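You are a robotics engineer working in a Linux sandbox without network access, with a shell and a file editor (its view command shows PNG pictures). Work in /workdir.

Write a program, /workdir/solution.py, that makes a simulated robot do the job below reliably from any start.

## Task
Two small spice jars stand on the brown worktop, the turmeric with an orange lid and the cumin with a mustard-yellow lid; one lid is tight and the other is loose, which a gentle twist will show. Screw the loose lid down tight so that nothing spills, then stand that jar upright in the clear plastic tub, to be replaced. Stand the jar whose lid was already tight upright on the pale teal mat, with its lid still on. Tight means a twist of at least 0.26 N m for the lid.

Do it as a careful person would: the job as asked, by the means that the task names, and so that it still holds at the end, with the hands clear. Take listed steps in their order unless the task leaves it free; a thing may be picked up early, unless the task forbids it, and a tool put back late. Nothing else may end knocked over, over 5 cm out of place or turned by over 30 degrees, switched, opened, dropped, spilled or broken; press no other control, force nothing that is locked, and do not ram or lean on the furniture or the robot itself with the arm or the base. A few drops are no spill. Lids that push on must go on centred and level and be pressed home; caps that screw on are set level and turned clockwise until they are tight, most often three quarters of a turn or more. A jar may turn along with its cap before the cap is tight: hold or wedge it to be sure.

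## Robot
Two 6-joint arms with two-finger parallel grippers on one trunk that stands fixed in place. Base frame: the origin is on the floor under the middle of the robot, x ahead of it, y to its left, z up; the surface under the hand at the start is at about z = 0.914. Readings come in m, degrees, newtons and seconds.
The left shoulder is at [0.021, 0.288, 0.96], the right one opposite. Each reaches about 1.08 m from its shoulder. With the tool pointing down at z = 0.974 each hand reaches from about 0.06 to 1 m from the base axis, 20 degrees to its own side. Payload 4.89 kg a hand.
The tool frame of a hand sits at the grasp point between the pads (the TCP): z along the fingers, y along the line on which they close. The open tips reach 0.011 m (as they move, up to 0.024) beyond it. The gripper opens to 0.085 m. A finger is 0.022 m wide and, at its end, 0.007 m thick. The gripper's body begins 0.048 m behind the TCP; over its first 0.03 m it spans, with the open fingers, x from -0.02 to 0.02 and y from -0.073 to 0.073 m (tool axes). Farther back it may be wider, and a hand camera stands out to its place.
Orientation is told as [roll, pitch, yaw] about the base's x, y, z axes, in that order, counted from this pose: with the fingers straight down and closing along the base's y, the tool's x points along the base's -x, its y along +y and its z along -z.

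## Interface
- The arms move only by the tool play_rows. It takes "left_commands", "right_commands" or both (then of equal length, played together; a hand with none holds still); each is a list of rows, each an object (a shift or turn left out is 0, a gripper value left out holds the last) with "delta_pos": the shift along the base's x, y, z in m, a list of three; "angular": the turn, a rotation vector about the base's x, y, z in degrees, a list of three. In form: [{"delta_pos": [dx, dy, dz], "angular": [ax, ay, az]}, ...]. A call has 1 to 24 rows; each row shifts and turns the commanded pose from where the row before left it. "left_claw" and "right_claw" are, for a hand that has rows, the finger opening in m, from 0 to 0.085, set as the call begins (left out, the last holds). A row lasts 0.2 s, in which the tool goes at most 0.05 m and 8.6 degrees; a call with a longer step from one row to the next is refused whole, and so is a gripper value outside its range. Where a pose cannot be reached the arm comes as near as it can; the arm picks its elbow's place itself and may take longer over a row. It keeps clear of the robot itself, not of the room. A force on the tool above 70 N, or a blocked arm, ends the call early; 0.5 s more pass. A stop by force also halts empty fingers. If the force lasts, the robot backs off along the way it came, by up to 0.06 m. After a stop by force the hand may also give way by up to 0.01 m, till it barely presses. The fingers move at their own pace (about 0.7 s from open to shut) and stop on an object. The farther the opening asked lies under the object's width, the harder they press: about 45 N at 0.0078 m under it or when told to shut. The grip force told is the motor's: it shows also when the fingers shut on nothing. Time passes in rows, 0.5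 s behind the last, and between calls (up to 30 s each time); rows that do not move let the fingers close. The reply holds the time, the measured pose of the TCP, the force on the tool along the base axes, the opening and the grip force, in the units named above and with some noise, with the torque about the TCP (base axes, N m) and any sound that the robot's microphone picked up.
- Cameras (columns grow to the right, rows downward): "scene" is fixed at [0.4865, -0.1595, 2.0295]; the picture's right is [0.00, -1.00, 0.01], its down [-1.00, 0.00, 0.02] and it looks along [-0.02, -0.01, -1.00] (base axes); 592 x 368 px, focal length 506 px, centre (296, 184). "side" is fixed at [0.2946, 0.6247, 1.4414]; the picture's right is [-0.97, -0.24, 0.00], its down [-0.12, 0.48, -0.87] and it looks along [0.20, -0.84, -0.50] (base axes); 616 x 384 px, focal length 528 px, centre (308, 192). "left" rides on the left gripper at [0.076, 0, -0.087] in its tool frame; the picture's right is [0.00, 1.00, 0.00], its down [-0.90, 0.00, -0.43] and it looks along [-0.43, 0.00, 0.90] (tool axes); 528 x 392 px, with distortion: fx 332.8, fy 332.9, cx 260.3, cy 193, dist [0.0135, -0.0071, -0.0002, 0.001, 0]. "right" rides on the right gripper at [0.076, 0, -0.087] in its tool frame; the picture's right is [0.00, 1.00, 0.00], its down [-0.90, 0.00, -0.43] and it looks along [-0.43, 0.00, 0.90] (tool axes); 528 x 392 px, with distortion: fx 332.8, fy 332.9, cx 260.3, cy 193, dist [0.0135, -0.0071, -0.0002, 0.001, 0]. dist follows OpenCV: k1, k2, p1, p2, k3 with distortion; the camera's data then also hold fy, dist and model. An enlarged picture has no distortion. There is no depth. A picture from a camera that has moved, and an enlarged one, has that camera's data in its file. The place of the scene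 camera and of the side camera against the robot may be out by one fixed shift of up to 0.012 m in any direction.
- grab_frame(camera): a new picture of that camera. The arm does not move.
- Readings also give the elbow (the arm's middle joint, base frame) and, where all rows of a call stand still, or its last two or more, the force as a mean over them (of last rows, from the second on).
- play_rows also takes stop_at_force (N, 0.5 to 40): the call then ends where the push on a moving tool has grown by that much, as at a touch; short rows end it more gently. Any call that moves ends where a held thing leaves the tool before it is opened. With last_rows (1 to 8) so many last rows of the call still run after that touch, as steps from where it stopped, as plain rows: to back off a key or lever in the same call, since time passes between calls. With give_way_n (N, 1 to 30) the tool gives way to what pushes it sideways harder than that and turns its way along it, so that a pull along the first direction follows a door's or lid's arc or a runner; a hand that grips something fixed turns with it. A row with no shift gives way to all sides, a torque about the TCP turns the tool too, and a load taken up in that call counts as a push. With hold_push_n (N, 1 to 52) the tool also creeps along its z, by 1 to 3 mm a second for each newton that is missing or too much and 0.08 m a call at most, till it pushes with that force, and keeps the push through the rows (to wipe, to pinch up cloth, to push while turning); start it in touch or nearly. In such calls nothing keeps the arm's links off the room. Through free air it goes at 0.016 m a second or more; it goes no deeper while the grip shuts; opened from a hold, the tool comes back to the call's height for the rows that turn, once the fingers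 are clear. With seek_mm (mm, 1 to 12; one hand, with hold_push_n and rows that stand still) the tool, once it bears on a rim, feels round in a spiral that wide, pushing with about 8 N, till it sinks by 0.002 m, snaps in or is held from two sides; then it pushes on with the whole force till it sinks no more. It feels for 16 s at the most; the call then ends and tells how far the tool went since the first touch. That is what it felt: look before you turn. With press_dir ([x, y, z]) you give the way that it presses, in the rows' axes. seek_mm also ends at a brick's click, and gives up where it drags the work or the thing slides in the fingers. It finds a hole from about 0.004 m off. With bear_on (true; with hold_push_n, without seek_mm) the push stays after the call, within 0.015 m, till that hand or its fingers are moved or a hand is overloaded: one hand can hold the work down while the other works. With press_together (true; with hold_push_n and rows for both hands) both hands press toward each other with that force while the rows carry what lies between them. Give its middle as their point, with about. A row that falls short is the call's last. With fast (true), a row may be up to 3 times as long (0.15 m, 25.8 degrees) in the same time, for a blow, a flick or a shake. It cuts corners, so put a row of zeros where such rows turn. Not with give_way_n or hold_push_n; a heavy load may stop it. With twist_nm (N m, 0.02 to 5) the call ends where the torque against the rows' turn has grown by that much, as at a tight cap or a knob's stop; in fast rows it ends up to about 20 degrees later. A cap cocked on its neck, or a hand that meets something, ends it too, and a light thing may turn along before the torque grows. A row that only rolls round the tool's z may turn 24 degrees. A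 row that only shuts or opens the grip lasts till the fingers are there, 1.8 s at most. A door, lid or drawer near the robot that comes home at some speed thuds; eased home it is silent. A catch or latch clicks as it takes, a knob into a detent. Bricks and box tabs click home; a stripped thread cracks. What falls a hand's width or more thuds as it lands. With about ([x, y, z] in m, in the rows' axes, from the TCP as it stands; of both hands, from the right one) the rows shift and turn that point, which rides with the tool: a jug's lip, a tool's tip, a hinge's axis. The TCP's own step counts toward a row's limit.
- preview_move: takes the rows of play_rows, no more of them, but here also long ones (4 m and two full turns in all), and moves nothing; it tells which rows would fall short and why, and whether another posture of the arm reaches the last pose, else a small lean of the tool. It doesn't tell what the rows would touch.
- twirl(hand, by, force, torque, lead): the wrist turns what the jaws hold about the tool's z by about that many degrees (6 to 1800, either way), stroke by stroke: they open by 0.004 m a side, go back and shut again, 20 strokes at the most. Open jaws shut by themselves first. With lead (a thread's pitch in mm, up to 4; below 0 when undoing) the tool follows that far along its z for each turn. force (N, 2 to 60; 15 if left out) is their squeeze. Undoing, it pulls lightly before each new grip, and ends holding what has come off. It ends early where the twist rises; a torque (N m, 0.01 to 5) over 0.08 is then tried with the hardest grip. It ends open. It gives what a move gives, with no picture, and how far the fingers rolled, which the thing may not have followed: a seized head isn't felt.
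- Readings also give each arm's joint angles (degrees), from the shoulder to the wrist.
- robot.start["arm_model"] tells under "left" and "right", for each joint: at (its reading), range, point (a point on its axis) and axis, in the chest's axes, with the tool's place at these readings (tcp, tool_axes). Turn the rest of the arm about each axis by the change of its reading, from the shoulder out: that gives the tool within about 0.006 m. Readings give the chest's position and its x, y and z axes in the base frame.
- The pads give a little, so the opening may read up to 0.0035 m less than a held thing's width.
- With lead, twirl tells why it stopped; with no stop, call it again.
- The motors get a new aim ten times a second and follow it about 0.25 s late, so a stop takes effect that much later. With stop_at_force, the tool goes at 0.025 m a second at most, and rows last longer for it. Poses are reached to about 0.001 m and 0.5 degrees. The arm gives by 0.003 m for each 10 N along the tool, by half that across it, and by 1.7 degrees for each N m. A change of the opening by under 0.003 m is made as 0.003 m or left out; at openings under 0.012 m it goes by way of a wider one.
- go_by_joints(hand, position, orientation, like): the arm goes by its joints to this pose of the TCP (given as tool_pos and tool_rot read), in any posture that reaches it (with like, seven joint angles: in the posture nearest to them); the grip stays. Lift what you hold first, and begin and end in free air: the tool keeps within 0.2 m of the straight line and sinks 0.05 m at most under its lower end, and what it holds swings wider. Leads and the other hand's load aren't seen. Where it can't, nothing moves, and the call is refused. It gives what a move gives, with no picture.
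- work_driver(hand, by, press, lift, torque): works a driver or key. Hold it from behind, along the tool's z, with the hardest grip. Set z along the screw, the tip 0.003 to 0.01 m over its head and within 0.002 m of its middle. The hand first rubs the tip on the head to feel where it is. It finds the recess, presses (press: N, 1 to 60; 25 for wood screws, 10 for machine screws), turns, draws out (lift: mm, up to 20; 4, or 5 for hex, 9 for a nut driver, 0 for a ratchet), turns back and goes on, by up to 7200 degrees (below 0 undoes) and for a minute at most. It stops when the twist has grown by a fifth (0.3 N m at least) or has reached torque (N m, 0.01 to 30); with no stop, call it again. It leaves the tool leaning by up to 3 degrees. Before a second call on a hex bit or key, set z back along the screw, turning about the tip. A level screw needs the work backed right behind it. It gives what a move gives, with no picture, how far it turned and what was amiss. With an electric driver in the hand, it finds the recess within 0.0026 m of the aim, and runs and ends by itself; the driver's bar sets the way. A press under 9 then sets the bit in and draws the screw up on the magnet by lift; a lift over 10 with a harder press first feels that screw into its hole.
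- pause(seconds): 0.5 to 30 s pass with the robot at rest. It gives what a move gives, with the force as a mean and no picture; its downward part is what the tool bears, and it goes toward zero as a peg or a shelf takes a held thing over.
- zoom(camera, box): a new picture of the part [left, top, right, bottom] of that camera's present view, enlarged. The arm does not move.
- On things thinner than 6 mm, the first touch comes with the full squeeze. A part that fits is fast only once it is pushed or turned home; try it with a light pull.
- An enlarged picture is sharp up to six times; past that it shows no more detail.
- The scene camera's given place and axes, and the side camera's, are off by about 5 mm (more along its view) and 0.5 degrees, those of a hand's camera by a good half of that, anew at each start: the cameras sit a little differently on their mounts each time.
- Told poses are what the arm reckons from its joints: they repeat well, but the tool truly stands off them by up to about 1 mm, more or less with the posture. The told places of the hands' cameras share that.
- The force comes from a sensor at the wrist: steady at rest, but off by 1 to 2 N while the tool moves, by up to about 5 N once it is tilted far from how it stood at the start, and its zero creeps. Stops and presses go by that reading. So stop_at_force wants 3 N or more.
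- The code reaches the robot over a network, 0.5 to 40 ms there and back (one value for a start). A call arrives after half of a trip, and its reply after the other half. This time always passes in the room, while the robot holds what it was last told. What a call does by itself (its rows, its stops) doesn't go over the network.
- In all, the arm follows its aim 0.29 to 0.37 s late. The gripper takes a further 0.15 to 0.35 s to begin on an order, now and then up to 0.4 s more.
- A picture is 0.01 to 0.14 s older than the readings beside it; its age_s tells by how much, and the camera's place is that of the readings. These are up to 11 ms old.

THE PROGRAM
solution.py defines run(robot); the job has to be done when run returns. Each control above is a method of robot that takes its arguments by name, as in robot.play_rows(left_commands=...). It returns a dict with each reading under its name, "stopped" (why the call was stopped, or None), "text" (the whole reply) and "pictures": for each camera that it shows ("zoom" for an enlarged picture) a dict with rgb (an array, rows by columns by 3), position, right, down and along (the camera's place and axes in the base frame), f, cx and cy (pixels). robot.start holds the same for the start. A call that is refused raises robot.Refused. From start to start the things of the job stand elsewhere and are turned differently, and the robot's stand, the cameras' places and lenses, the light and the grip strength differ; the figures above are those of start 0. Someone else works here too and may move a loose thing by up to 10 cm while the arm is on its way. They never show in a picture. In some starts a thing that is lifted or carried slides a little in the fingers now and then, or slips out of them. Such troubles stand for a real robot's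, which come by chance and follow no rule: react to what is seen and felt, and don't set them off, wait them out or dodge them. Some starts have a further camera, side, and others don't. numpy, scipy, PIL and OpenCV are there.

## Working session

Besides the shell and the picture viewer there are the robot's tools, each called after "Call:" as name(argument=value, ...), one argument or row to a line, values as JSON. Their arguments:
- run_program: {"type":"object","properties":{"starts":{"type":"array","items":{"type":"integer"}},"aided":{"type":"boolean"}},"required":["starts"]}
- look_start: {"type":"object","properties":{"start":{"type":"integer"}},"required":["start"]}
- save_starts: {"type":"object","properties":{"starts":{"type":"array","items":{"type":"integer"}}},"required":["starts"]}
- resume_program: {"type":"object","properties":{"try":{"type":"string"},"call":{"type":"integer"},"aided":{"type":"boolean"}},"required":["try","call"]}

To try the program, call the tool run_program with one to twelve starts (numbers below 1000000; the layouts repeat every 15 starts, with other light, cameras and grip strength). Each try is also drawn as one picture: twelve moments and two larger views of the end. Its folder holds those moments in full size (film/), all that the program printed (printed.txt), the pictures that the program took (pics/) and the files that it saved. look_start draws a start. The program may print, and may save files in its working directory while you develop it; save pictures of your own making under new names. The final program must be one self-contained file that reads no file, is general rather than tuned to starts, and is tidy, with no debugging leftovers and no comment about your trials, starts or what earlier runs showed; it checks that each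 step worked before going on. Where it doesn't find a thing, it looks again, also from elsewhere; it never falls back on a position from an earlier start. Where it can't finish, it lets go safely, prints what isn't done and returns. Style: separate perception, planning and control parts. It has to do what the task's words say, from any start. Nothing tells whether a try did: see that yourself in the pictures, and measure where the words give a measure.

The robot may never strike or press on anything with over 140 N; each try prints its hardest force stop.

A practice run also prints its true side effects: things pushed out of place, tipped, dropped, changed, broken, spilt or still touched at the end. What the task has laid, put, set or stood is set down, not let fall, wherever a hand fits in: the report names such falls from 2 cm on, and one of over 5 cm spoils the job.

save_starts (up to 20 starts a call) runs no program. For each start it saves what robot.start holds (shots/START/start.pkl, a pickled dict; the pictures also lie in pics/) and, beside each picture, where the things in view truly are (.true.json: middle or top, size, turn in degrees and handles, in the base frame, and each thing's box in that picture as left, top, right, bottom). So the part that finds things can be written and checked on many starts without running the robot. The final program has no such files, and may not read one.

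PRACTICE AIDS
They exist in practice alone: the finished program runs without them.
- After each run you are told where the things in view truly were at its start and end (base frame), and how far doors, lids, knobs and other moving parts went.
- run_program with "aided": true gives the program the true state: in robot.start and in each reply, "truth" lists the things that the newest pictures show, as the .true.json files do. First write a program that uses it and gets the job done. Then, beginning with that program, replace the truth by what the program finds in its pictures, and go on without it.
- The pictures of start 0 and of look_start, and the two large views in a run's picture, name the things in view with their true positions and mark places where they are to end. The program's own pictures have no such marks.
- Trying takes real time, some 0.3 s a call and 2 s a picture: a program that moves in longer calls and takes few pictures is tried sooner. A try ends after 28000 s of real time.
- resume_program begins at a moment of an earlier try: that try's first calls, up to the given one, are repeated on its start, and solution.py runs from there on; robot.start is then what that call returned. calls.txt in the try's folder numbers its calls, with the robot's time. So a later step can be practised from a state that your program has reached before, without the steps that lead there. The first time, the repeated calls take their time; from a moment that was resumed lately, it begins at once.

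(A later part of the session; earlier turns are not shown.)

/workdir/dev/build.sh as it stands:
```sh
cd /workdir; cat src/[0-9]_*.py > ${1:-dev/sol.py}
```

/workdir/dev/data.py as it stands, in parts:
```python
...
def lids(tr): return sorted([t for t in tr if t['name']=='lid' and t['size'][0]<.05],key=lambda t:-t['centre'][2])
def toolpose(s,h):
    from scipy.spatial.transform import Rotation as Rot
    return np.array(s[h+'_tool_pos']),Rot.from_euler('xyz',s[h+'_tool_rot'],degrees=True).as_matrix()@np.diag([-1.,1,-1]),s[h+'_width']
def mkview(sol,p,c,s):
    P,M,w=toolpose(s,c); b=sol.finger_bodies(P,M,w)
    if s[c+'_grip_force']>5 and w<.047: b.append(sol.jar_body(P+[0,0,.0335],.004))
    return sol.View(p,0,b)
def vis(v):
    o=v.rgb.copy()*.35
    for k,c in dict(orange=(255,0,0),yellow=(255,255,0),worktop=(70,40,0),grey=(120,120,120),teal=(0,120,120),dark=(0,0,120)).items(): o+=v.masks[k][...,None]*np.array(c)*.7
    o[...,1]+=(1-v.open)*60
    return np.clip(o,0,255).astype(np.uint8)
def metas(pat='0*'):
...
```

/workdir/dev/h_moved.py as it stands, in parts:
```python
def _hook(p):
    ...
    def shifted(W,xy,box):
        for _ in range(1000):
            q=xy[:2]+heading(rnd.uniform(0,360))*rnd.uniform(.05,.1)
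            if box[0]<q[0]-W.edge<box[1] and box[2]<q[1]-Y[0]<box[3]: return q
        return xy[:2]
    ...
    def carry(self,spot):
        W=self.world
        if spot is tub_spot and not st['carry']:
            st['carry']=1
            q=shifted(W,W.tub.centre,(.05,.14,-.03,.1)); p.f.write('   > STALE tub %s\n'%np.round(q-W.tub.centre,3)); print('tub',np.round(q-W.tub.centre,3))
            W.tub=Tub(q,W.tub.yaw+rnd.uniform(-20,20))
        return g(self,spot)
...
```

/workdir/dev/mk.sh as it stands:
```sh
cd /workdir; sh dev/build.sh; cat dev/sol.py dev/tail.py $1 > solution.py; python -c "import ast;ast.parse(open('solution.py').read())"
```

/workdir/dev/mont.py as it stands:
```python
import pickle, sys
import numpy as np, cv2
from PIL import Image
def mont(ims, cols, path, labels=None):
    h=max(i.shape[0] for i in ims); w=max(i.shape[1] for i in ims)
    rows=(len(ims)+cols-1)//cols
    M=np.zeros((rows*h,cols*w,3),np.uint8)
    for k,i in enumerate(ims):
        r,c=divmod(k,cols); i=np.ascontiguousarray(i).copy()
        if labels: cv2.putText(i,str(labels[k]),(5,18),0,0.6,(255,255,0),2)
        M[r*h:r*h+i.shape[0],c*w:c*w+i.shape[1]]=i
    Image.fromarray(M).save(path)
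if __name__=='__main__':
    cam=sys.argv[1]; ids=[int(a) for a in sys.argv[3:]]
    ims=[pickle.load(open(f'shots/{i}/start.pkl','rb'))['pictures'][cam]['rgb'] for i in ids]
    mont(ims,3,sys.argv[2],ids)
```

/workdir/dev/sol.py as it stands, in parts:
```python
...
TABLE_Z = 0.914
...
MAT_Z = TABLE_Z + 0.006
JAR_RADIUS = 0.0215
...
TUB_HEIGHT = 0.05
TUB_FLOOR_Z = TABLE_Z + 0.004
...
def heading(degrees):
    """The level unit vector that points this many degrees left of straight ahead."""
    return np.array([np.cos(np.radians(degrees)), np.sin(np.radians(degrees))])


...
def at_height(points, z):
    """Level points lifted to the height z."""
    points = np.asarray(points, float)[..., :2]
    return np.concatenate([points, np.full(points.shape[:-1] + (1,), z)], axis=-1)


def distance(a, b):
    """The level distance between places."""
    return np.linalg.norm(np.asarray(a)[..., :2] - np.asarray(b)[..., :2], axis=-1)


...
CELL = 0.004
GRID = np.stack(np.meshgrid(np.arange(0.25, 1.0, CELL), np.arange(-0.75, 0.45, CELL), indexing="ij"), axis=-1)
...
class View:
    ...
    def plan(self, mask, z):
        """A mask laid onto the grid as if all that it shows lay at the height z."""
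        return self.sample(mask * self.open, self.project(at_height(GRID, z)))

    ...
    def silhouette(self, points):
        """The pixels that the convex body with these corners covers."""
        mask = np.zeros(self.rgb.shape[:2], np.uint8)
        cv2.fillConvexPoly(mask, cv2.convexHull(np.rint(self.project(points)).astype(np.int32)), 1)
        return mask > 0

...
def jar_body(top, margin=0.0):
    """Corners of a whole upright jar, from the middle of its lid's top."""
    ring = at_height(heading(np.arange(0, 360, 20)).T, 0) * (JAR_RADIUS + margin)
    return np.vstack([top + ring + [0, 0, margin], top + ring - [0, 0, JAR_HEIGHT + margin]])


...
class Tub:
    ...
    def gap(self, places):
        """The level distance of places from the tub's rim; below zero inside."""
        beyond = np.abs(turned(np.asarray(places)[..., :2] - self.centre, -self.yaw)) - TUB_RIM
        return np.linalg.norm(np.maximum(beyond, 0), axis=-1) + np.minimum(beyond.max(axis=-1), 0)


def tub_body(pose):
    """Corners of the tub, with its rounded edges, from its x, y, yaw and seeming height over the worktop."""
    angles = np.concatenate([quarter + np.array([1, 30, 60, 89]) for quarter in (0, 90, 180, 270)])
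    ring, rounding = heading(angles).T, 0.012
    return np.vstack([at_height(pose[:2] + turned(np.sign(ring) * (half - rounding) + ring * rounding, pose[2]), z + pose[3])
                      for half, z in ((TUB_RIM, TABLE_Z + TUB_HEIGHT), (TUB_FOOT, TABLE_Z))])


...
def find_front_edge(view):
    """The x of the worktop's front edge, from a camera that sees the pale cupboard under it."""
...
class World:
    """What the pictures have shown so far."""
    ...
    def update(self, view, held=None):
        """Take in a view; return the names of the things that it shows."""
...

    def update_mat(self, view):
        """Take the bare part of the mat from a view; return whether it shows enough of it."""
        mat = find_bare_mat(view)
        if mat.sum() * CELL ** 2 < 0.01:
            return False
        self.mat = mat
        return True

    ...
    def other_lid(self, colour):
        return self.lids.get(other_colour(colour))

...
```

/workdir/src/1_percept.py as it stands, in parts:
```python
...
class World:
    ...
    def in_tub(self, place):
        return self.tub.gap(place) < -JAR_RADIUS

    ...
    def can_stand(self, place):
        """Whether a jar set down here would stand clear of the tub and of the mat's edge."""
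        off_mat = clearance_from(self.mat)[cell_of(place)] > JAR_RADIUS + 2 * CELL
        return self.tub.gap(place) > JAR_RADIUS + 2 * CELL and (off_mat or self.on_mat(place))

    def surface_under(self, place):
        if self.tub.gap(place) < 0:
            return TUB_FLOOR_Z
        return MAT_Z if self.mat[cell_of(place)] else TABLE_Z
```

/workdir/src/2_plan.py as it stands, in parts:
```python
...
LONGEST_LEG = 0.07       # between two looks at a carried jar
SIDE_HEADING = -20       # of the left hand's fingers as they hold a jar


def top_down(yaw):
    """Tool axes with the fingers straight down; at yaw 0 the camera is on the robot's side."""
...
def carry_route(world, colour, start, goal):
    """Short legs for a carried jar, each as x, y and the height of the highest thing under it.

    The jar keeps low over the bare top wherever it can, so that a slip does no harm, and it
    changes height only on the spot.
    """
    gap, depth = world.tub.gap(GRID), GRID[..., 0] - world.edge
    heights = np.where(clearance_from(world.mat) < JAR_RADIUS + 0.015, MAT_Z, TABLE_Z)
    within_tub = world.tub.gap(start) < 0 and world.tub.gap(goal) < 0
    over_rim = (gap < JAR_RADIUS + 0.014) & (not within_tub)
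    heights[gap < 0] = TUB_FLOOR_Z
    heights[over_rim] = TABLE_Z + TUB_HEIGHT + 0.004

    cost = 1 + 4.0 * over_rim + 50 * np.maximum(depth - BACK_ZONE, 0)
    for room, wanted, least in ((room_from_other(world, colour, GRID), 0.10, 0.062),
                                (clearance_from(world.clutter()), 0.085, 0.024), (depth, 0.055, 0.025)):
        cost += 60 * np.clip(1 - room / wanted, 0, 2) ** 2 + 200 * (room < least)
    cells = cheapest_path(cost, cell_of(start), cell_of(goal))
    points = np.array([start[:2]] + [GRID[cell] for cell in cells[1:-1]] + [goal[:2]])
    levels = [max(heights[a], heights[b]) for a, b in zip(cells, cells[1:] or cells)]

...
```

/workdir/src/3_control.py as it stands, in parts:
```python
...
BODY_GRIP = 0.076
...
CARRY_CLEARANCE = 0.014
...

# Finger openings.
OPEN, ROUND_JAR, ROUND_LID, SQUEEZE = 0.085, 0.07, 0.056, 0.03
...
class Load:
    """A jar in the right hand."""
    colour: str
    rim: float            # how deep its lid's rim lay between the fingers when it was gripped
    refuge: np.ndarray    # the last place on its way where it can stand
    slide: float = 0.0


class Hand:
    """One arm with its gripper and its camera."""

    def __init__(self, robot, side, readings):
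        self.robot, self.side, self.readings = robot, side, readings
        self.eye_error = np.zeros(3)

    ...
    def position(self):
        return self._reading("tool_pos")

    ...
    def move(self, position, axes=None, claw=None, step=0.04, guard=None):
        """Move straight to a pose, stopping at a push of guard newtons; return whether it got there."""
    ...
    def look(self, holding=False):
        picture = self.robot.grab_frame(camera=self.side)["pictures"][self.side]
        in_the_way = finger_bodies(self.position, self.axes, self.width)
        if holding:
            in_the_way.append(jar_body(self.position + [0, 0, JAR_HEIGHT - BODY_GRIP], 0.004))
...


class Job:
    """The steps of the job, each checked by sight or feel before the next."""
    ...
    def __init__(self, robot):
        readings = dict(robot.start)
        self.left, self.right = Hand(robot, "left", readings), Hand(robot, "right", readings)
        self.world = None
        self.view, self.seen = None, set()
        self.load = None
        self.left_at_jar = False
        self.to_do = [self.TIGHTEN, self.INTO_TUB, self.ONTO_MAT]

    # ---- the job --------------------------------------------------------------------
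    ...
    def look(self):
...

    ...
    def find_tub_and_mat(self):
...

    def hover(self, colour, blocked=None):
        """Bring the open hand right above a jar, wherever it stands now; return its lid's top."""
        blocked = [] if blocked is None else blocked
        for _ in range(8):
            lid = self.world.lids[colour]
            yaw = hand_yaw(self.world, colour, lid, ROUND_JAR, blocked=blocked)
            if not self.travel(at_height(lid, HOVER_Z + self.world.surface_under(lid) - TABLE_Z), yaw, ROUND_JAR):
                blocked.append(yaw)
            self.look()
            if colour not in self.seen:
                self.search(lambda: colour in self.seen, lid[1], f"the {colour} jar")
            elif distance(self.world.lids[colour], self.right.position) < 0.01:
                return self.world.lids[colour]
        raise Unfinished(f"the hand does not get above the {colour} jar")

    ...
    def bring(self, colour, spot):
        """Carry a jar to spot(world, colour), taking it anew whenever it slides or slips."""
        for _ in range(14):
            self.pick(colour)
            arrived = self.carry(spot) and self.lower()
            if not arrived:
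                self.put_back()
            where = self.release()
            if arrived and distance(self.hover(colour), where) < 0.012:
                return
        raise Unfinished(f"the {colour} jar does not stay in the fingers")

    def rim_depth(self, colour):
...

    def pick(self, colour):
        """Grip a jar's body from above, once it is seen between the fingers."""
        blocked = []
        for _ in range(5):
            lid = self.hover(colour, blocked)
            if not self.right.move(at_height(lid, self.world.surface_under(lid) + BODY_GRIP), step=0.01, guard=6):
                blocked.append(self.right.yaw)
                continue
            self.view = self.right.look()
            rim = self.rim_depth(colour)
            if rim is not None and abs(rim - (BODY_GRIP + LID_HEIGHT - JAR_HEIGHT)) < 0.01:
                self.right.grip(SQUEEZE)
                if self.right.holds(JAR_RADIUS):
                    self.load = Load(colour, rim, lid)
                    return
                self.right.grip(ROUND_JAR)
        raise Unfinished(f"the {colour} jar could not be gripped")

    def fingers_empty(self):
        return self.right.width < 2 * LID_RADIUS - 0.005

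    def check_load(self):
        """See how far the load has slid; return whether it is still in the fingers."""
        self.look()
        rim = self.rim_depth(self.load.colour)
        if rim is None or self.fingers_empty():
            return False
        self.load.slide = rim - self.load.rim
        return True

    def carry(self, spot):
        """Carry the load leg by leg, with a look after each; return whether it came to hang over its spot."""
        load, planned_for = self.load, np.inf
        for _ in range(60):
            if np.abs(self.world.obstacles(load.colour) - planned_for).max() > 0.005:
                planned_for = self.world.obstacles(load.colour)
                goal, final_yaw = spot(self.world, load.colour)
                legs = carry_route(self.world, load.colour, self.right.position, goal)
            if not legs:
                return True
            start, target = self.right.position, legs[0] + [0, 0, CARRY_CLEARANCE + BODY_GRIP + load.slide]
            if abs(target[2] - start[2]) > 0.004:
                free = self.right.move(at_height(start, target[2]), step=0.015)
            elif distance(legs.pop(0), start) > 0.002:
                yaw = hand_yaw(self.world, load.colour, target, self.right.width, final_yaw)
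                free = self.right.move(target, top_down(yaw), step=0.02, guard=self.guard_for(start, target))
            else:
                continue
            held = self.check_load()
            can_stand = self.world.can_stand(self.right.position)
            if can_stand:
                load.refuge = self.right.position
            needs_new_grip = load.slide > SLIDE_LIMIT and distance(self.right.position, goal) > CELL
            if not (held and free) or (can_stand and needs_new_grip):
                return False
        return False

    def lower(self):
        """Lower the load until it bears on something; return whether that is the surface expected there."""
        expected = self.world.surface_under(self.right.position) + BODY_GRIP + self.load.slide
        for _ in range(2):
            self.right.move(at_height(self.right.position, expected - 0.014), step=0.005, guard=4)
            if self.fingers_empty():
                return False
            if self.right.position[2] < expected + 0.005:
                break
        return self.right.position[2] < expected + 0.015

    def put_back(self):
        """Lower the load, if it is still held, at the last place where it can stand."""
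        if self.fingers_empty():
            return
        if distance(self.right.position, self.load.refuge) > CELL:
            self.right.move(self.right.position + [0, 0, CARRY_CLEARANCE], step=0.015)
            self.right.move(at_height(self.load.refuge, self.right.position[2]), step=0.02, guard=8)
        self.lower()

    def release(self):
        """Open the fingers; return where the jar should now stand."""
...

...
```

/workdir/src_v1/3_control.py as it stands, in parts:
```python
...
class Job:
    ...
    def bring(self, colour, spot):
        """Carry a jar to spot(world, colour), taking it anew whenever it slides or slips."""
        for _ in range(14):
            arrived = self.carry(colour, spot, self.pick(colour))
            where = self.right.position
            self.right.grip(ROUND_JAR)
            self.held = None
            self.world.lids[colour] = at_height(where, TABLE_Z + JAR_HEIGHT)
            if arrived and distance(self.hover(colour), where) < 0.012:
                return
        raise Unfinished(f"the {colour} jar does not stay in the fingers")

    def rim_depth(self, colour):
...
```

View /tmp/a.png

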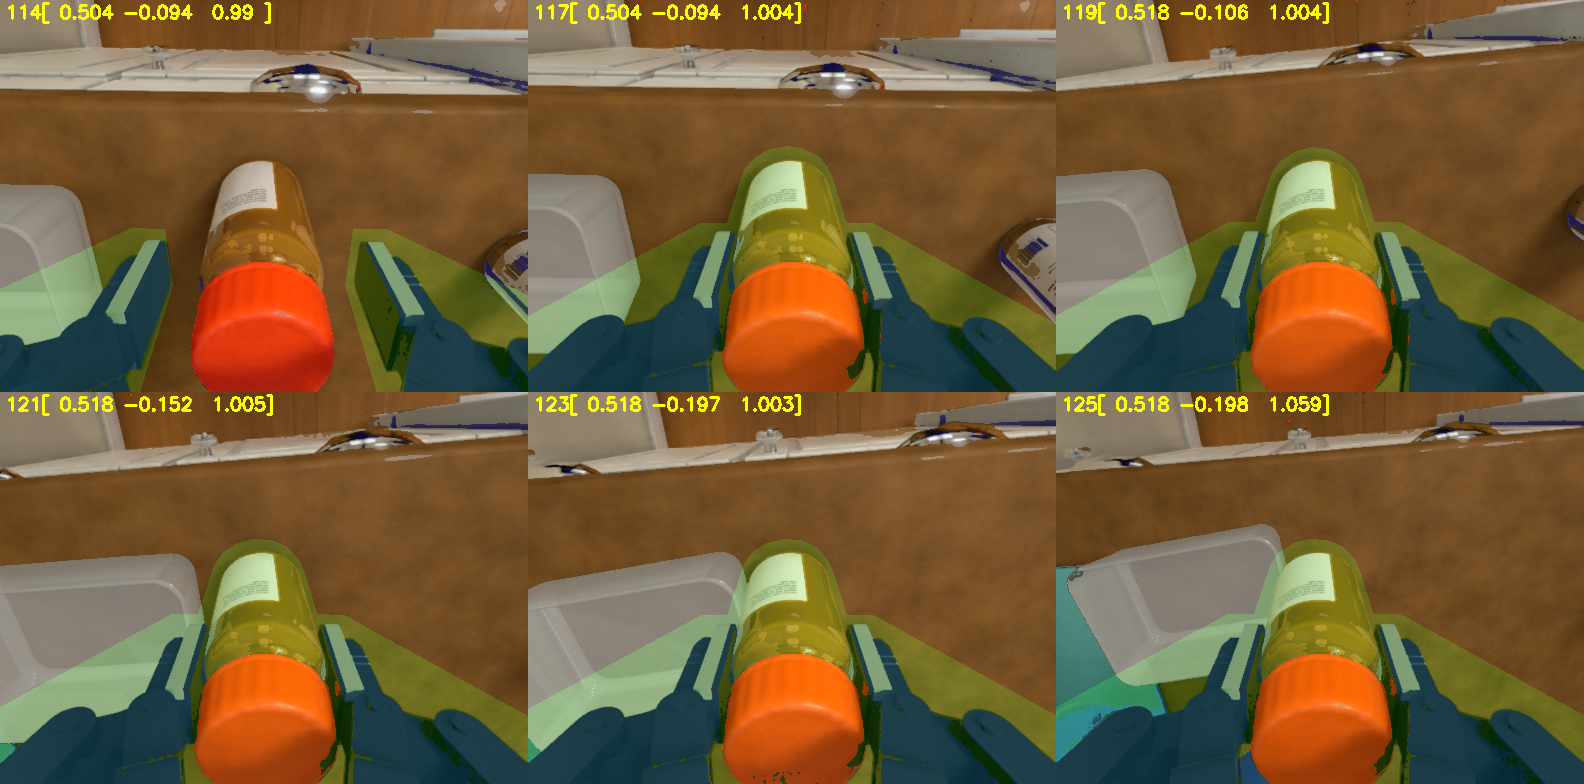

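```bash
cd /workdir; python - <<'E'
p='src/1_percept.py'; s=open(p).read()
s=s.replace('''    def update_mat(self, view):''','''    def surprise(self, view, held):
        """The area near the camera that shows worktop where the tub should be, or tub where none should be."""
        tub, other = view.silhouette(tub_body(self.tub.pose)), self.other_lid(held)
        explained = tub if other is None else tub | view.silhouette(jar_body(other, 0.005))
        gone = view.plan(view.masks["worktop"] * tub, TABLE_Z) > 0.5
        come = (view.plan(view.masks["grey"] * ~explained, TABLE_Z) > 0.5) & self.bare & (GRID[..., 0] > self.edge + 0.02)
        return ndimage.binary_opening((gone | come) & (distance(GRID, view.eye) < 0.25), iterations=1).sum() * CELL ** 2

    def update_mat(self, view):''')
open(p,'w').write(s)
E
sh dev/build.sh; cat > dev/t13.py <<'E'
import sys; sys.path.insert(0,'/workdir/dev')
from data import *; import sol, cv2, re, copy
from sol import *
rng=np.random.default_rng(0)
for run in sys.argv[1:]:
  for dd in sorted(glob.glob('/workdir/runs/'+run)):
    L=open(dd+'/log.txt').read().split('\n')
    eyes=[np.array([float(x) for x in l.split('[')[1].split(']')[0].split()])/1000 for l in L if '> eye' in l]
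    W=None; cal=0; out=[]; det=[]; prev=''
    for d,n,st,c,pf,tr,rd,f in metas(dd.split('/')[-1]):
        if 'calibrate' in st: cal+=1; continue
        if cal<2: continue
        P,M,w=toolpose(rd,'right'); held=rd['right_grip_force']>5 and w<.047
        v=mkview(sol,pf(),'right',rd); v.eye=v.eye-M@eyes[0 if cal<4 else 1]
        if W is None: W=World(find_front_edge(v))
        col=None
        if held: col='orange' if v.masks['orange'][300:,220:300].mean()>v.masks['yellow'][300:,220:300].mean() else 'yellow'; W.lids[col]=at_height(P,1.018)
        seen=W.update(v,col)
        if not held and P[2]>1.17 and P[1]<-.3: W.update_mat(v)
        if held:
            s=W.surprise(v,col)*1e4; out.append((round(s,1),n))
            if col=='orange' and cal>=4 and prev!='held' and W.tub.gap(P)>.06:
                t=W.tub
                for k in range(12):
                    W.tub=Tub(t.centre+heading(k*30)*.05,t.yaw); det.append(int(W.surprise(v,col)*1e4))
                W.tub=t
        prev='held' if held else ''
    print(d,sorted(out)[::-1][:4],det[:12])
E
(python dev/t13.py '014_start4[0-5]' '011_start2[0-4]'> /tmp/o1 &  python dev/t13.py '014_start4[6-9]' '014_start5*' '011_start2[5-9]' > /tmp/o2; wait); cat /tmp/o1 /tmp/o2 | sed 's/np.float64//g'
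```

```text
014_start40 [((7.2), 136), ((7.2), 134), ((5.6), 152), ((4.8), 144)] [28, 23, 20, 20, 43, 46, 32, 37, 36, 33, 30, 28]
014_start41 [((7.4), 167), ((6.4), 165), ((3.4), 169), ((1.3), 161)] [25, 22, 17, 20, 41, 43, 31, 38, 37, 34, 30, 27]
014_start42 [((8.0), 142), ((7.5), 140), ((3.5), 164), ((3.4), 166)] [25, 22, 19, 21, 42, 40, 29, 35, 38, 34, 31, 26]
014_start43 [((28.5), 147), ((20.6), 145), ((11.5), 149), ((6.1), 179)] [25, 23, 20, 23, 43, 44, 32, 38, 39, 36, 31, 27]
014_start44 [((61.1), 122), ((34.9), 110), ((34.1), 120), ((29.8), 108)] [28, 28, 28, 28, 28, 28, 28, 28, 28, 28, 28, 28]
014_start45 [((27.4), 134), ((26.9), 136), ((25.8), 132), ((6.9), 154)] [32, 27, 21, 21, 42, 46, 34, 40, 40, 34, 33, 31]
011_start20 [((6.1), 149), ((3.4), 151), ((2.6), 145), ((2.1), 133)] [23, 21, 20, 25, 43, 42, 32, 36, 38, 36, 29, 26]
011_start21 [((5.3), 139), ((1.6), 137), ((0.8), 143), ((0.8), 127)] [28, 23, 19, 23, 44, 47, 35, 40, 39, 34, 32, 28]
011_start22 [((69.6), 169), ((69.1), 157), ((69.1), 36), ((68.2), 167)] [29, 23, 20, 19, 43, 44, 32, 39, 38, 34, 32, 29]
011_start23 [((8.0), 143), ((6.6), 145), ((3.7), 133), ((2.1), 141)] [26, 22, 20, 23, 43, 45, 32, 38, 37, 34, 29, 27]
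011_start24 [((6.4), 129), ((5.1), 139), ((0.8), 143), ((0.8), 135)] [26, 22, 19, 20, 42, 44, 31, 37, 37, 34, 30, 27]
014_start46 [((10.7), 150), ((10.7), 148), ((10.7), 138), ((5.6), 36)] [27, 25, 21, 22, 41, 47, 33, 39, 39, 36, 32, 30]
014_start47 [((41.0), 101), ((33.4), 103), ((4.6), 153), ((4.3), 161)] [40, 40, 40, 40, 40, 40, 40, 40, 40, 40, 40, 40]
014_start48 [((32.5), 128), ((27.5), 126), ((19.5), 130), ((6.6), 154)] [22, 20, 19, 23, 42, 38, 26, 31, 36, 35, 29, 24]
014_start49 [((7.5), 159), ((4.0), 38), ((3.8), 167), ((3.4), 169)] [26, 24, 20, 21, 41, 44, 28, 36, 37, 34, 30, 28]
014_start50 [((2.4), 159), ((2.1), 157), ((1.6), 155), ((1.3), 133)] [27, 23, 20, 22, 42, 44, 30, 36, 37, 35, 30, 28]
014_start51 [((1.8), 141), ((1.3), 149), ((1.3), 145), ((0.8), 153)] [25, 23, 20, 22, 40, 42, 31, 36, 38, 36, 30, 28]
011_start25 [((7.5), 159), ((5.9), 143), ((5.6), 161), ((3.5), 145)] [27, 23, 19, 22, 45, 48, 32, 37, 36, 33, 29, 27]
011_start26 [((6.6), 139), ((5.6), 137), ((4.6), 135), ((2.2), 133)] [31, 25, 20, 21, 43, 46, 31, 37, 36, 33, 31, 29]
011_start27 [((8.6), 137), ((7.4), 139), ((4.0), 149), ((3.5), 159)] [28, 23, 21, 21, 43, 46, 31, 36, 35, 32, 29, 28]
011_start28 [((29.3), 125), ((23.2), 123), ((15.2), 127), ((5.1), 145)] [26, 23, 21, 25, 44, 47, 36, 41, 41, 37, 31, 28]
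011_start29 [((60.8), 94), ((36.8), 92), ((31.8), 90), ((30.9), 86)] [30, 30, 30, 30, 30, 30, 30, 30, 30, 30, 30, 30]
```

```bash
cd /workdir; cat > dev/t14.py <<'E'
import sys; sys.path.insert(0,'/workdir/dev')
from data import *; import sol, cv2
from mont import mont
ims=[];names=[]
for a in sys.argv[1:]:
  r,k=a.split(':')
  for d,n,st,c,pf,tr,rd,f in metas(r):
    if n==int(k):
        v=mkview(sol,pf(),'right',rd); ims.append(cv2.addWeighted(pf()['rgb'],.6,vis(v),.6,0)); names.append(a[9:]+str(np.round(rd['right_tool_pos'],3)))
mont(ims,3,'/tmp/a.png',names)
E
python dev/t14.py 014_start43:147 014_start44:122 014_start45:134 011_start22:169 014_start47:101 014_start46:150
```

```text
(no output)
```

View /tmp/a.png

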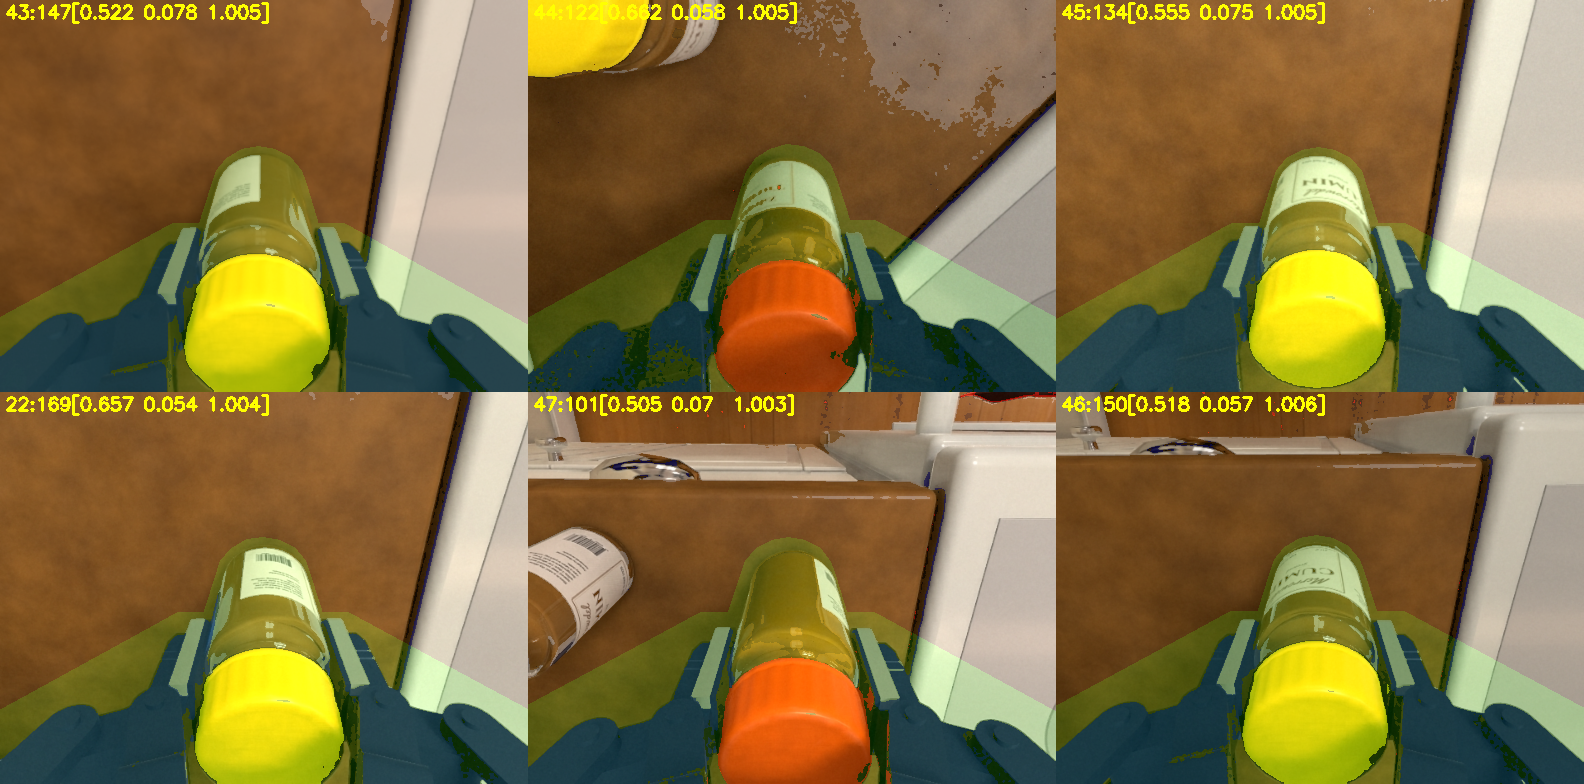

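```bash
cd /workdir; python - <<'E'
p='src/1_percept.py'; s=open(p).read()
old=s[s.index('    def surprise('):s.index('    def update_mat(')]
new='''    def surprise(self, view, held):
        """The area round the tub's known place that shows worktop where it should be, or tub where it should not."""
        wrong = np.where(view.silhouette(tub_body(self.tub.pose)), view.masks["worktop"], view.masks["grey"])
        if self.other_lid(held) is not None:
            wrong[view.silhouette(jar_body(self.other_lid(held), 0.005))] = 0
        near = self.bare & (GRID[..., 0] > self.edge + 0.02) & (self.tub.gap(GRID) < 0.1)
        return ndimage.binary_opening((view.plan(wrong, TABLE_Z) > 0.5) & near).sum() * CELL ** 2

'''
s=s.replace(old,new); open(p,'w').write(s)

p='src/2_plan.py'; s=open(p).read()
s=s.replace('''    """Short legs for a carried jar, each as x, y and the height of the highest thing under it.
''','''    """Short legs for a jar whose foot is at start, each as x, y and the height of the highest thing under it.
''')
s=s.replace('''    within_tub = world.tub.gap(start) < 0 and world.tub.gap(goal) < 0
    over_rim = (gap < JAR_RADIUS + 0.014) & (not within_tub)
    heights[gap < 0] = TUB_FLOOR_Z
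    heights[over_rim] = TABLE_Z + TUB_HEIGHT + 0.004
''','''    within_tub = world.in_tub(start) and world.in_tub(goal) and start[2] < TABLE_Z + TUB_HEIGHT / 2
    over_rim = (gap < RIM_ZONE) & (not within_tub)
    heights[gap < 0] = TUB_FLOOR_Z
    heights[over_rim] = RIM_Z
''')
s=s.replace('''SIDE_HEADING = -20       # of the left hand's fingers as they hold a jar
''','''SIDE_HEADING = -20       # of the left hand's fingers as they hold a jar
RIM_ZONE = 0.036         # round the tub: where a carried jar has to hang above the rim
RIM_Z = TABLE_Z + TUB_HEIGHT + 0.004
''')
open(p,'w').write(s)

p='src/3_control.py'; s=open(p).read()
s=s.replace('''    slide: float = 0.0

''','''    slide: float = 0.0
    surprised: bool = False    # a look on the way did not show the tub as it was known

    @property
    def hang(self):
        """How far its foot hangs under the tool."""
        return BODY_GRIP + self.slide

''')
s=s.replace('''        self.left_at_jar = False
        self.to_do''','''        self.left_at_jar = False
        self.surprise_limit = 0.0013
        self.to_do''')
s=s.replace('''    def hover(self, colour, blocked=None):''','''    def look_again_for_tub(self):
        """Find the tub after a surprise; if it has not moved, it takes more to surprise from now on."""
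        before = self.world.tub.centre
        self.find_tub_and_mat()
        if distance(before, self.world.tub.centre) < 0.01:
            self.surprise_limit *= 2

    def hover(self, colour, blocked=None):''')
s=s.replace('''        """Carry a jar to spot(world, colour), taking it anew whenever it slides or slips."""
        for _ in range(14):
            self.pick(colour)
            arrived = self.carry(spot) and self.lower()
            if not arrived:
                self.put_back()
            where = self.release()
            if arrived and distance(self.hover(colour), where) < 0.012:
                return
''','''        """Carry a jar to spot(world, colour), taking it anew whenever it slides or slips or the tub has moved."""
        for _ in range(14):
            load = self.load = self.pick(colour)
            arrived = self.carry(spot) and self.lower()
            if not arrived:
                self.put_back()
            where = self.release()
            if arrived and distance(self.hover(colour), where) < 0.012:
                return
            if load.surprised:
                self.look_again_for_tub()
''')
s=s.replace('''        """Grip a jar's body from above, once it is seen between the fingers."""''','''        """Grip a jar's body from above, once it is seen between the fingers; return it as a load."""''')
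s=s.replace('''                    self.load = Load(colour, rim, lid)
                    return
''','''                    return Load(colour, rim, lid)
''')
s=s.replace('''        """See how far the load has slid; return whether it is still in the fingers."""
        self.look()
        rim = self.rim_depth(self.load.colour)
        if rim is None or self.fingers_empty():
            return False
''','''        """See how far the load has slid and whether the tub is as known; return whether the load is still held."""
        self.look()
        self.load.surprised = self.world.surprise(self.view, self.load.colour) > self.surprise_limit
        rim = self.rim_depth(self.load.colour)
        if rim is None or self.fingers_empty():
            return False
''')
s=s.replace('''                legs = carry_route(self.world, load.colour, self.right.position, goal)
            if not legs:
                return True
            start, target = self.right.position, legs[0] + [0, 0, CARRY_CLEARANCE + BODY_GRIP + load.slide]
            if abs(target[2] - start[2]) > 0.004:
                free = self.right.move(at_height(start, target[2]), step=0.015)
''','''                legs = carry_route(self.world, load.colour, self.right.position - [0, 0, load.hang], goal)
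            if not legs:
                return True
            start, target = self.right.position, legs[0] + [0, 0, CARRY_CLEARANCE + load.hang]
            if abs(target[2] - start[2]) > 0.004:
                free = self.right.move(at_height(start, target[2]), step=0.015, guard=5 if target[2] < start[2] else None)
''')
s=s.replace('''            can_stand = self.world.can_stand(self.right.position)
''','''            can_stand = self.world.can_stand(self.right.position) and not load.surprised
''')
s=s.replace('''            if not (held and free) or (can_stand and needs_new_grip):''','''            if not (held and free) or load.surprised or (can_stand and needs_new_grip):''')
s=s.replace('''self.world.surface_under(self.right.position) + BODY_GRIP + self.load.slide''','''self.world.surface_under(self.right.position) + self.load.hang''')
s=s.replace('''        if distance(self.right.position, self.load.refuge) > CELL:
            self.right.move(self.right.position + [0, 0, CARRY_CLEARANCE], step=0.015)
            self.right.move(at_height(self.load.refuge, self.right.position[2]), step=0.02, guard=8)
        self.lower()
''','''        here = self.right.position
        if distance(here, self.load.refuge) > CELL:
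            floor = RIM_Z if self.world.tub.gap(here) < RIM_ZONE else MAT_Z
            height = max(here[2], floor + CARRY_CLEARANCE + self.load.hang)
            self.right.move(at_height(here, height), step=0.015)
            self.right.move(at_height(self.load.refuge, height), step=0.02, guard=8)
        self.lower()
''')
open(p,'w').write(s)
E
sh dev/build.sh; (python dev/t13.py '014_start4[0-5]' '011_start2[0-4]' '010_start1*' '012*' > /tmp/o1 &  python dev/t13.py '014_start4[6-9]' '014_start5*' '011_start2[5-9]' '011_start3*' '013*' > /tmp/o2; wait); cat /tmp/o1 /tmp/o2 | sed 's/np.float64//g; s/[()]//g'
```

```text
014_start40 [4.8, 144, 2.7, 154, 1.3, 152, 0.8, 156] [28, 23, 20, 20, 36, 30, 20, 33, 36, 33, 30, 28]
014_start41 [5.8, 167, 3.4, 169, 2.1, 165, 0.0, 173] [25, 22, 17, 20, 35, 25, 20, 34, 37, 34, 30, 27]
014_start42 [2.6, 166, 0.0, 170, 0.0, 168, 0.0, 164] [25, 22, 19, 21, 33, 23, 17, 32, 38, 34, 31, 26]
014_start43 [3.8, 181, 3.2, 129, 0.8, 185, 0.8, 179] [25, 23, 20, 23, 36, 26, 21, 34, 39, 36, 31, 27]
014_start44 [7.4, 172, 2.7, 182, 1.3, 140, 0.8, 184] [0, 0, 0, 0, 0, 0, 0, 0, 0, 0, 0, 0]
014_start45 [3.7, 156, 3.2, 146, 0.8, 154, 0.0, 158] [32, 27, 21, 21, 34, 27, 20, 35, 40, 34, 33, 31]
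011_start20 [2.6, 151, 0.0, 155, 0.0, 153, 0.0, 149] [23, 21, 20, 25, 34, 25, 20, 34, 38, 36, 29, 26]
011_start21 [2.1, 139, 0.8, 127, 0.0, 143, 0.0, 141] [28, 23, 19, 23, 37, 29, 23, 36, 39, 34, 32, 28]
011_start22 [6.4, 179, 4.6, 201, 3.0, 191, 2.2, 189] [29, 23, 20, 19, 36, 28, 20, 34, 38, 34, 32, 29]
011_start23 [3.7, 133, 3.4, 145, 3.2, 143, 0.0, 149] [26, 22, 20, 23, 36, 29, 21, 34, 37, 34, 29, 27]
011_start24 [6.4, 129, 4.3, 139, 0.8, 143, 0.0, 141] [26, 22, 19, 20, 36, 28, 20, 33, 37, 34, 30, 27]
010_start10 [6.7, 164, 0.8, 172, 0.0, 176, 0.0, 174] [29, 26, 21, 22, 36, 29, 20, 34, 38, 34, 31, 30]
010_start11 [6.6, 138, 2.7, 148, 1.8, 152, 1.3, 146] [27, 22, 16, 18, 37, 27, 18, 29, 32, 31, 28, 26]
010_start12 [1.9, 151, 0.8, 149, 0.0, 155, 0.0, 153] [27, 23, 19, 20, 36, 26, 19, 34, 39, 34, 32, 29]
010_start13 [3.8, 135, 2.6, 145, 0.8, 149, 0.0, 147] [25, 22, 20, 22, 36, 27, 20, 33, 36, 34, 29, 26]
010_start14 [4.2, 145, 2.6, 147, 1.9, 143, 1.9, 109] [0, 0, 0, 0, 0, 0, 0, 0, 0, 0, 0, 0]
012_start31 [6.9, 209, 4.2, 219, 2.1, 221, 0.8, 217] [0, 0, 0, 0, 0, 0, 0, 0, 0, 0, 0, 0]
012_start32 [5.1, 189, 2.9, 199, 1.6, 197, 0.0, 203] [0, 0, 0, 0, 0, 0, 0, 0, 0, 0, 0, 0]
012_start36 [8.6, 184, 0.0, 198, 0.0, 196, 0.0, 194] [0, 0, 0, 0, 0, 0, 0, 0, 0, 0, 0, 0]
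012_start38 [3.5, 197, 2.1, 157, 0.8, 181, 0.0, 201] [0, 0, 0, 0, 0, 0, 0, 0, 0, 0, 0, 0]
014_start46 [2.9, 176, 0.8, 162, 0.0, 178, 0.0, 174] [27, 25, 21, 22, 34, 28, 21, 35, 39, 36, 32, 30]
014_start47 [4.6, 153, 3.2, 163, 2.2, 161, 2.2, 117] [0, 0, 0, 0, 0, 0, 0, 0, 0, 0, 0, 0]
014_start48 [4.5, 154, 1.3, 158, 0.8, 156, 0.8, 152] [22, 20, 19, 23, 36, 25, 18, 30, 36, 35, 29, 24]
014_start49 [7.5, 159, 3.4, 169, 2.2, 171, 1.8, 167] [26, 24, 20, 21, 34, 25, 17, 32, 37, 34, 30, 28]
014_start50 [2.4, 159, 1.3, 157, 0.0, 163, 0.0, 161] [27, 23, 20, 22, 36, 26, 17, 32, 37, 35, 30, 28]
014_start51 [0.8, 153, 0.8, 137, 0.0, 151, 0.0, 149] [25, 23, 20, 22, 33, 24, 19, 33, 38, 36, 30, 28]
011_start25 [3.7, 161, 2.4, 151, 0.8, 159, 0.0, 165] [27, 23, 19, 22, 38, 30, 20, 33, 36, 33, 29, 27]
011_start26 [5.8, 139, 2.1, 137, 1.8, 143, 1.8, 129] [31, 25, 20, 21, 35, 27, 17, 32, 36, 33, 31, 29]
011_start27 [4.0, 149, 2.4, 161, 2.2, 159, 0.0, 165] [28, 23, 21, 21, 36, 29, 19, 32, 35, 32, 29, 28]
011_start28 [3.5, 135, 2.4, 109, 1.9, 145, 0.0, 149] [26, 23, 21, 25, 38, 31, 26, 38, 41, 37, 31, 28]
011_start29 [6.2, 120, 4.0, 172, 2.2, 104, 2.1, 176] [0, 0, 0, 0, 0, 0, 0, 0, 0, 0, 0, 0]
011_start30 [3.8, 148, 2.6, 146, 0.8, 134, 0.8, 132] [27, 24, 17, 18, 34, 26, 15, 28, 32, 31, 28, 28]
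011_start33 [3.8, 144, 0.0, 146, 0.0, 142, 0.0, 140] [27, 23, 19, 22, 34, 26, 16, 33, 37, 35, 30, 28]
013_start20 [2.9, 162, 1.6, 124, 1.6, 122, 0.0, 166] [24, 22, 20, 24, 34, 26, 21, 35, 39, 36, 30, 26]
013_start21 [6.1, 164, 0.8, 172, 0.8, 162, 0.0, 176] [27, 23, 19, 21, 36, 26, 19, 33, 37, 33, 31, 27]
013_start23 [2.2, 190, 1.9, 192, 0.0, 196, 0.0, 194] [27, 23, 20, 23, 36, 29, 21, 34, 37, 34, 30, 28]
013_start24 [5.4, 143, 3.4, 155, 1.6, 153, 1.3, 121] [26, 24, 19, 20, 36, 28, 18, 32, 35, 32, 29, 28]
013_start26 [4.5, 148, 2.9, 146, 1.9, 134, 1.3, 136] [31, 25, 20, 21, 35, 27, 16, 30, 36, 33, 31, 29]
013_start33 [5.3, 143, 5.0, 153, 2.1, 151, 1.3, 157] [26, 22, 19, 22, 33, 26, 17, 32, 37, 35, 30, 27]
```

```bash
cd /workdir; sed -i 's/self.surprise_limit = 0.0013/self.surprise_limit = SURPRISE_LIMIT/' src/3_control.py
python - <<'E'
p='src/3_control.py'; s=open(p).read()
s=s.replace('''# Finger openings.''','''# The area, in square metres, by which a picture may differ from the tub as it is known.
SURPRISE_LIMIT = 0.0012

# Finger openings.''')
open(p,'w').write(s)
p='dev/h_moved.py'; s=open(p).read()
s=s.replace('''            q=shifted(W,W.tub.centre,(.05,.14,-.03,.1));''','''            late=rnd.random()<.5; st['blind']=late; print('late',late)
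            q=shifted(W,W.tub.centre,(.06,.11,.035,.07) if late else (.05,.14,-.03,.1));''')
s+='''    G=globals(); ft,fd,su,lk=fit_tub,find_tub,World.surprise,Job.look
    G['fit_tub']=lambda *a: None if st.get('blind') else ft(*a)
    G['find_tub']=lambda *a: None if st.get('blind') else fd(*a)
    def surprise(self,*a):
        r=0 if st.get('blind') else su(self,*a)
        if r>.0008: p.f.write('   > SURPRISE %.1f\\n'%(r*1e4))
        return r
    World.surprise=surprise
    def look(self):
        if st.get('blind') and (self.load is None or (self.right.position[2]>1.045 and distance(self.right.position,self.world.tub.centre)<.06)): st['blind']=False
        return lk(self)
    Job.look=look
'''
open(p,'w').write(s)
E
sh dev/mk.sh dev/h_moved.py
```

```text
(no output)
```

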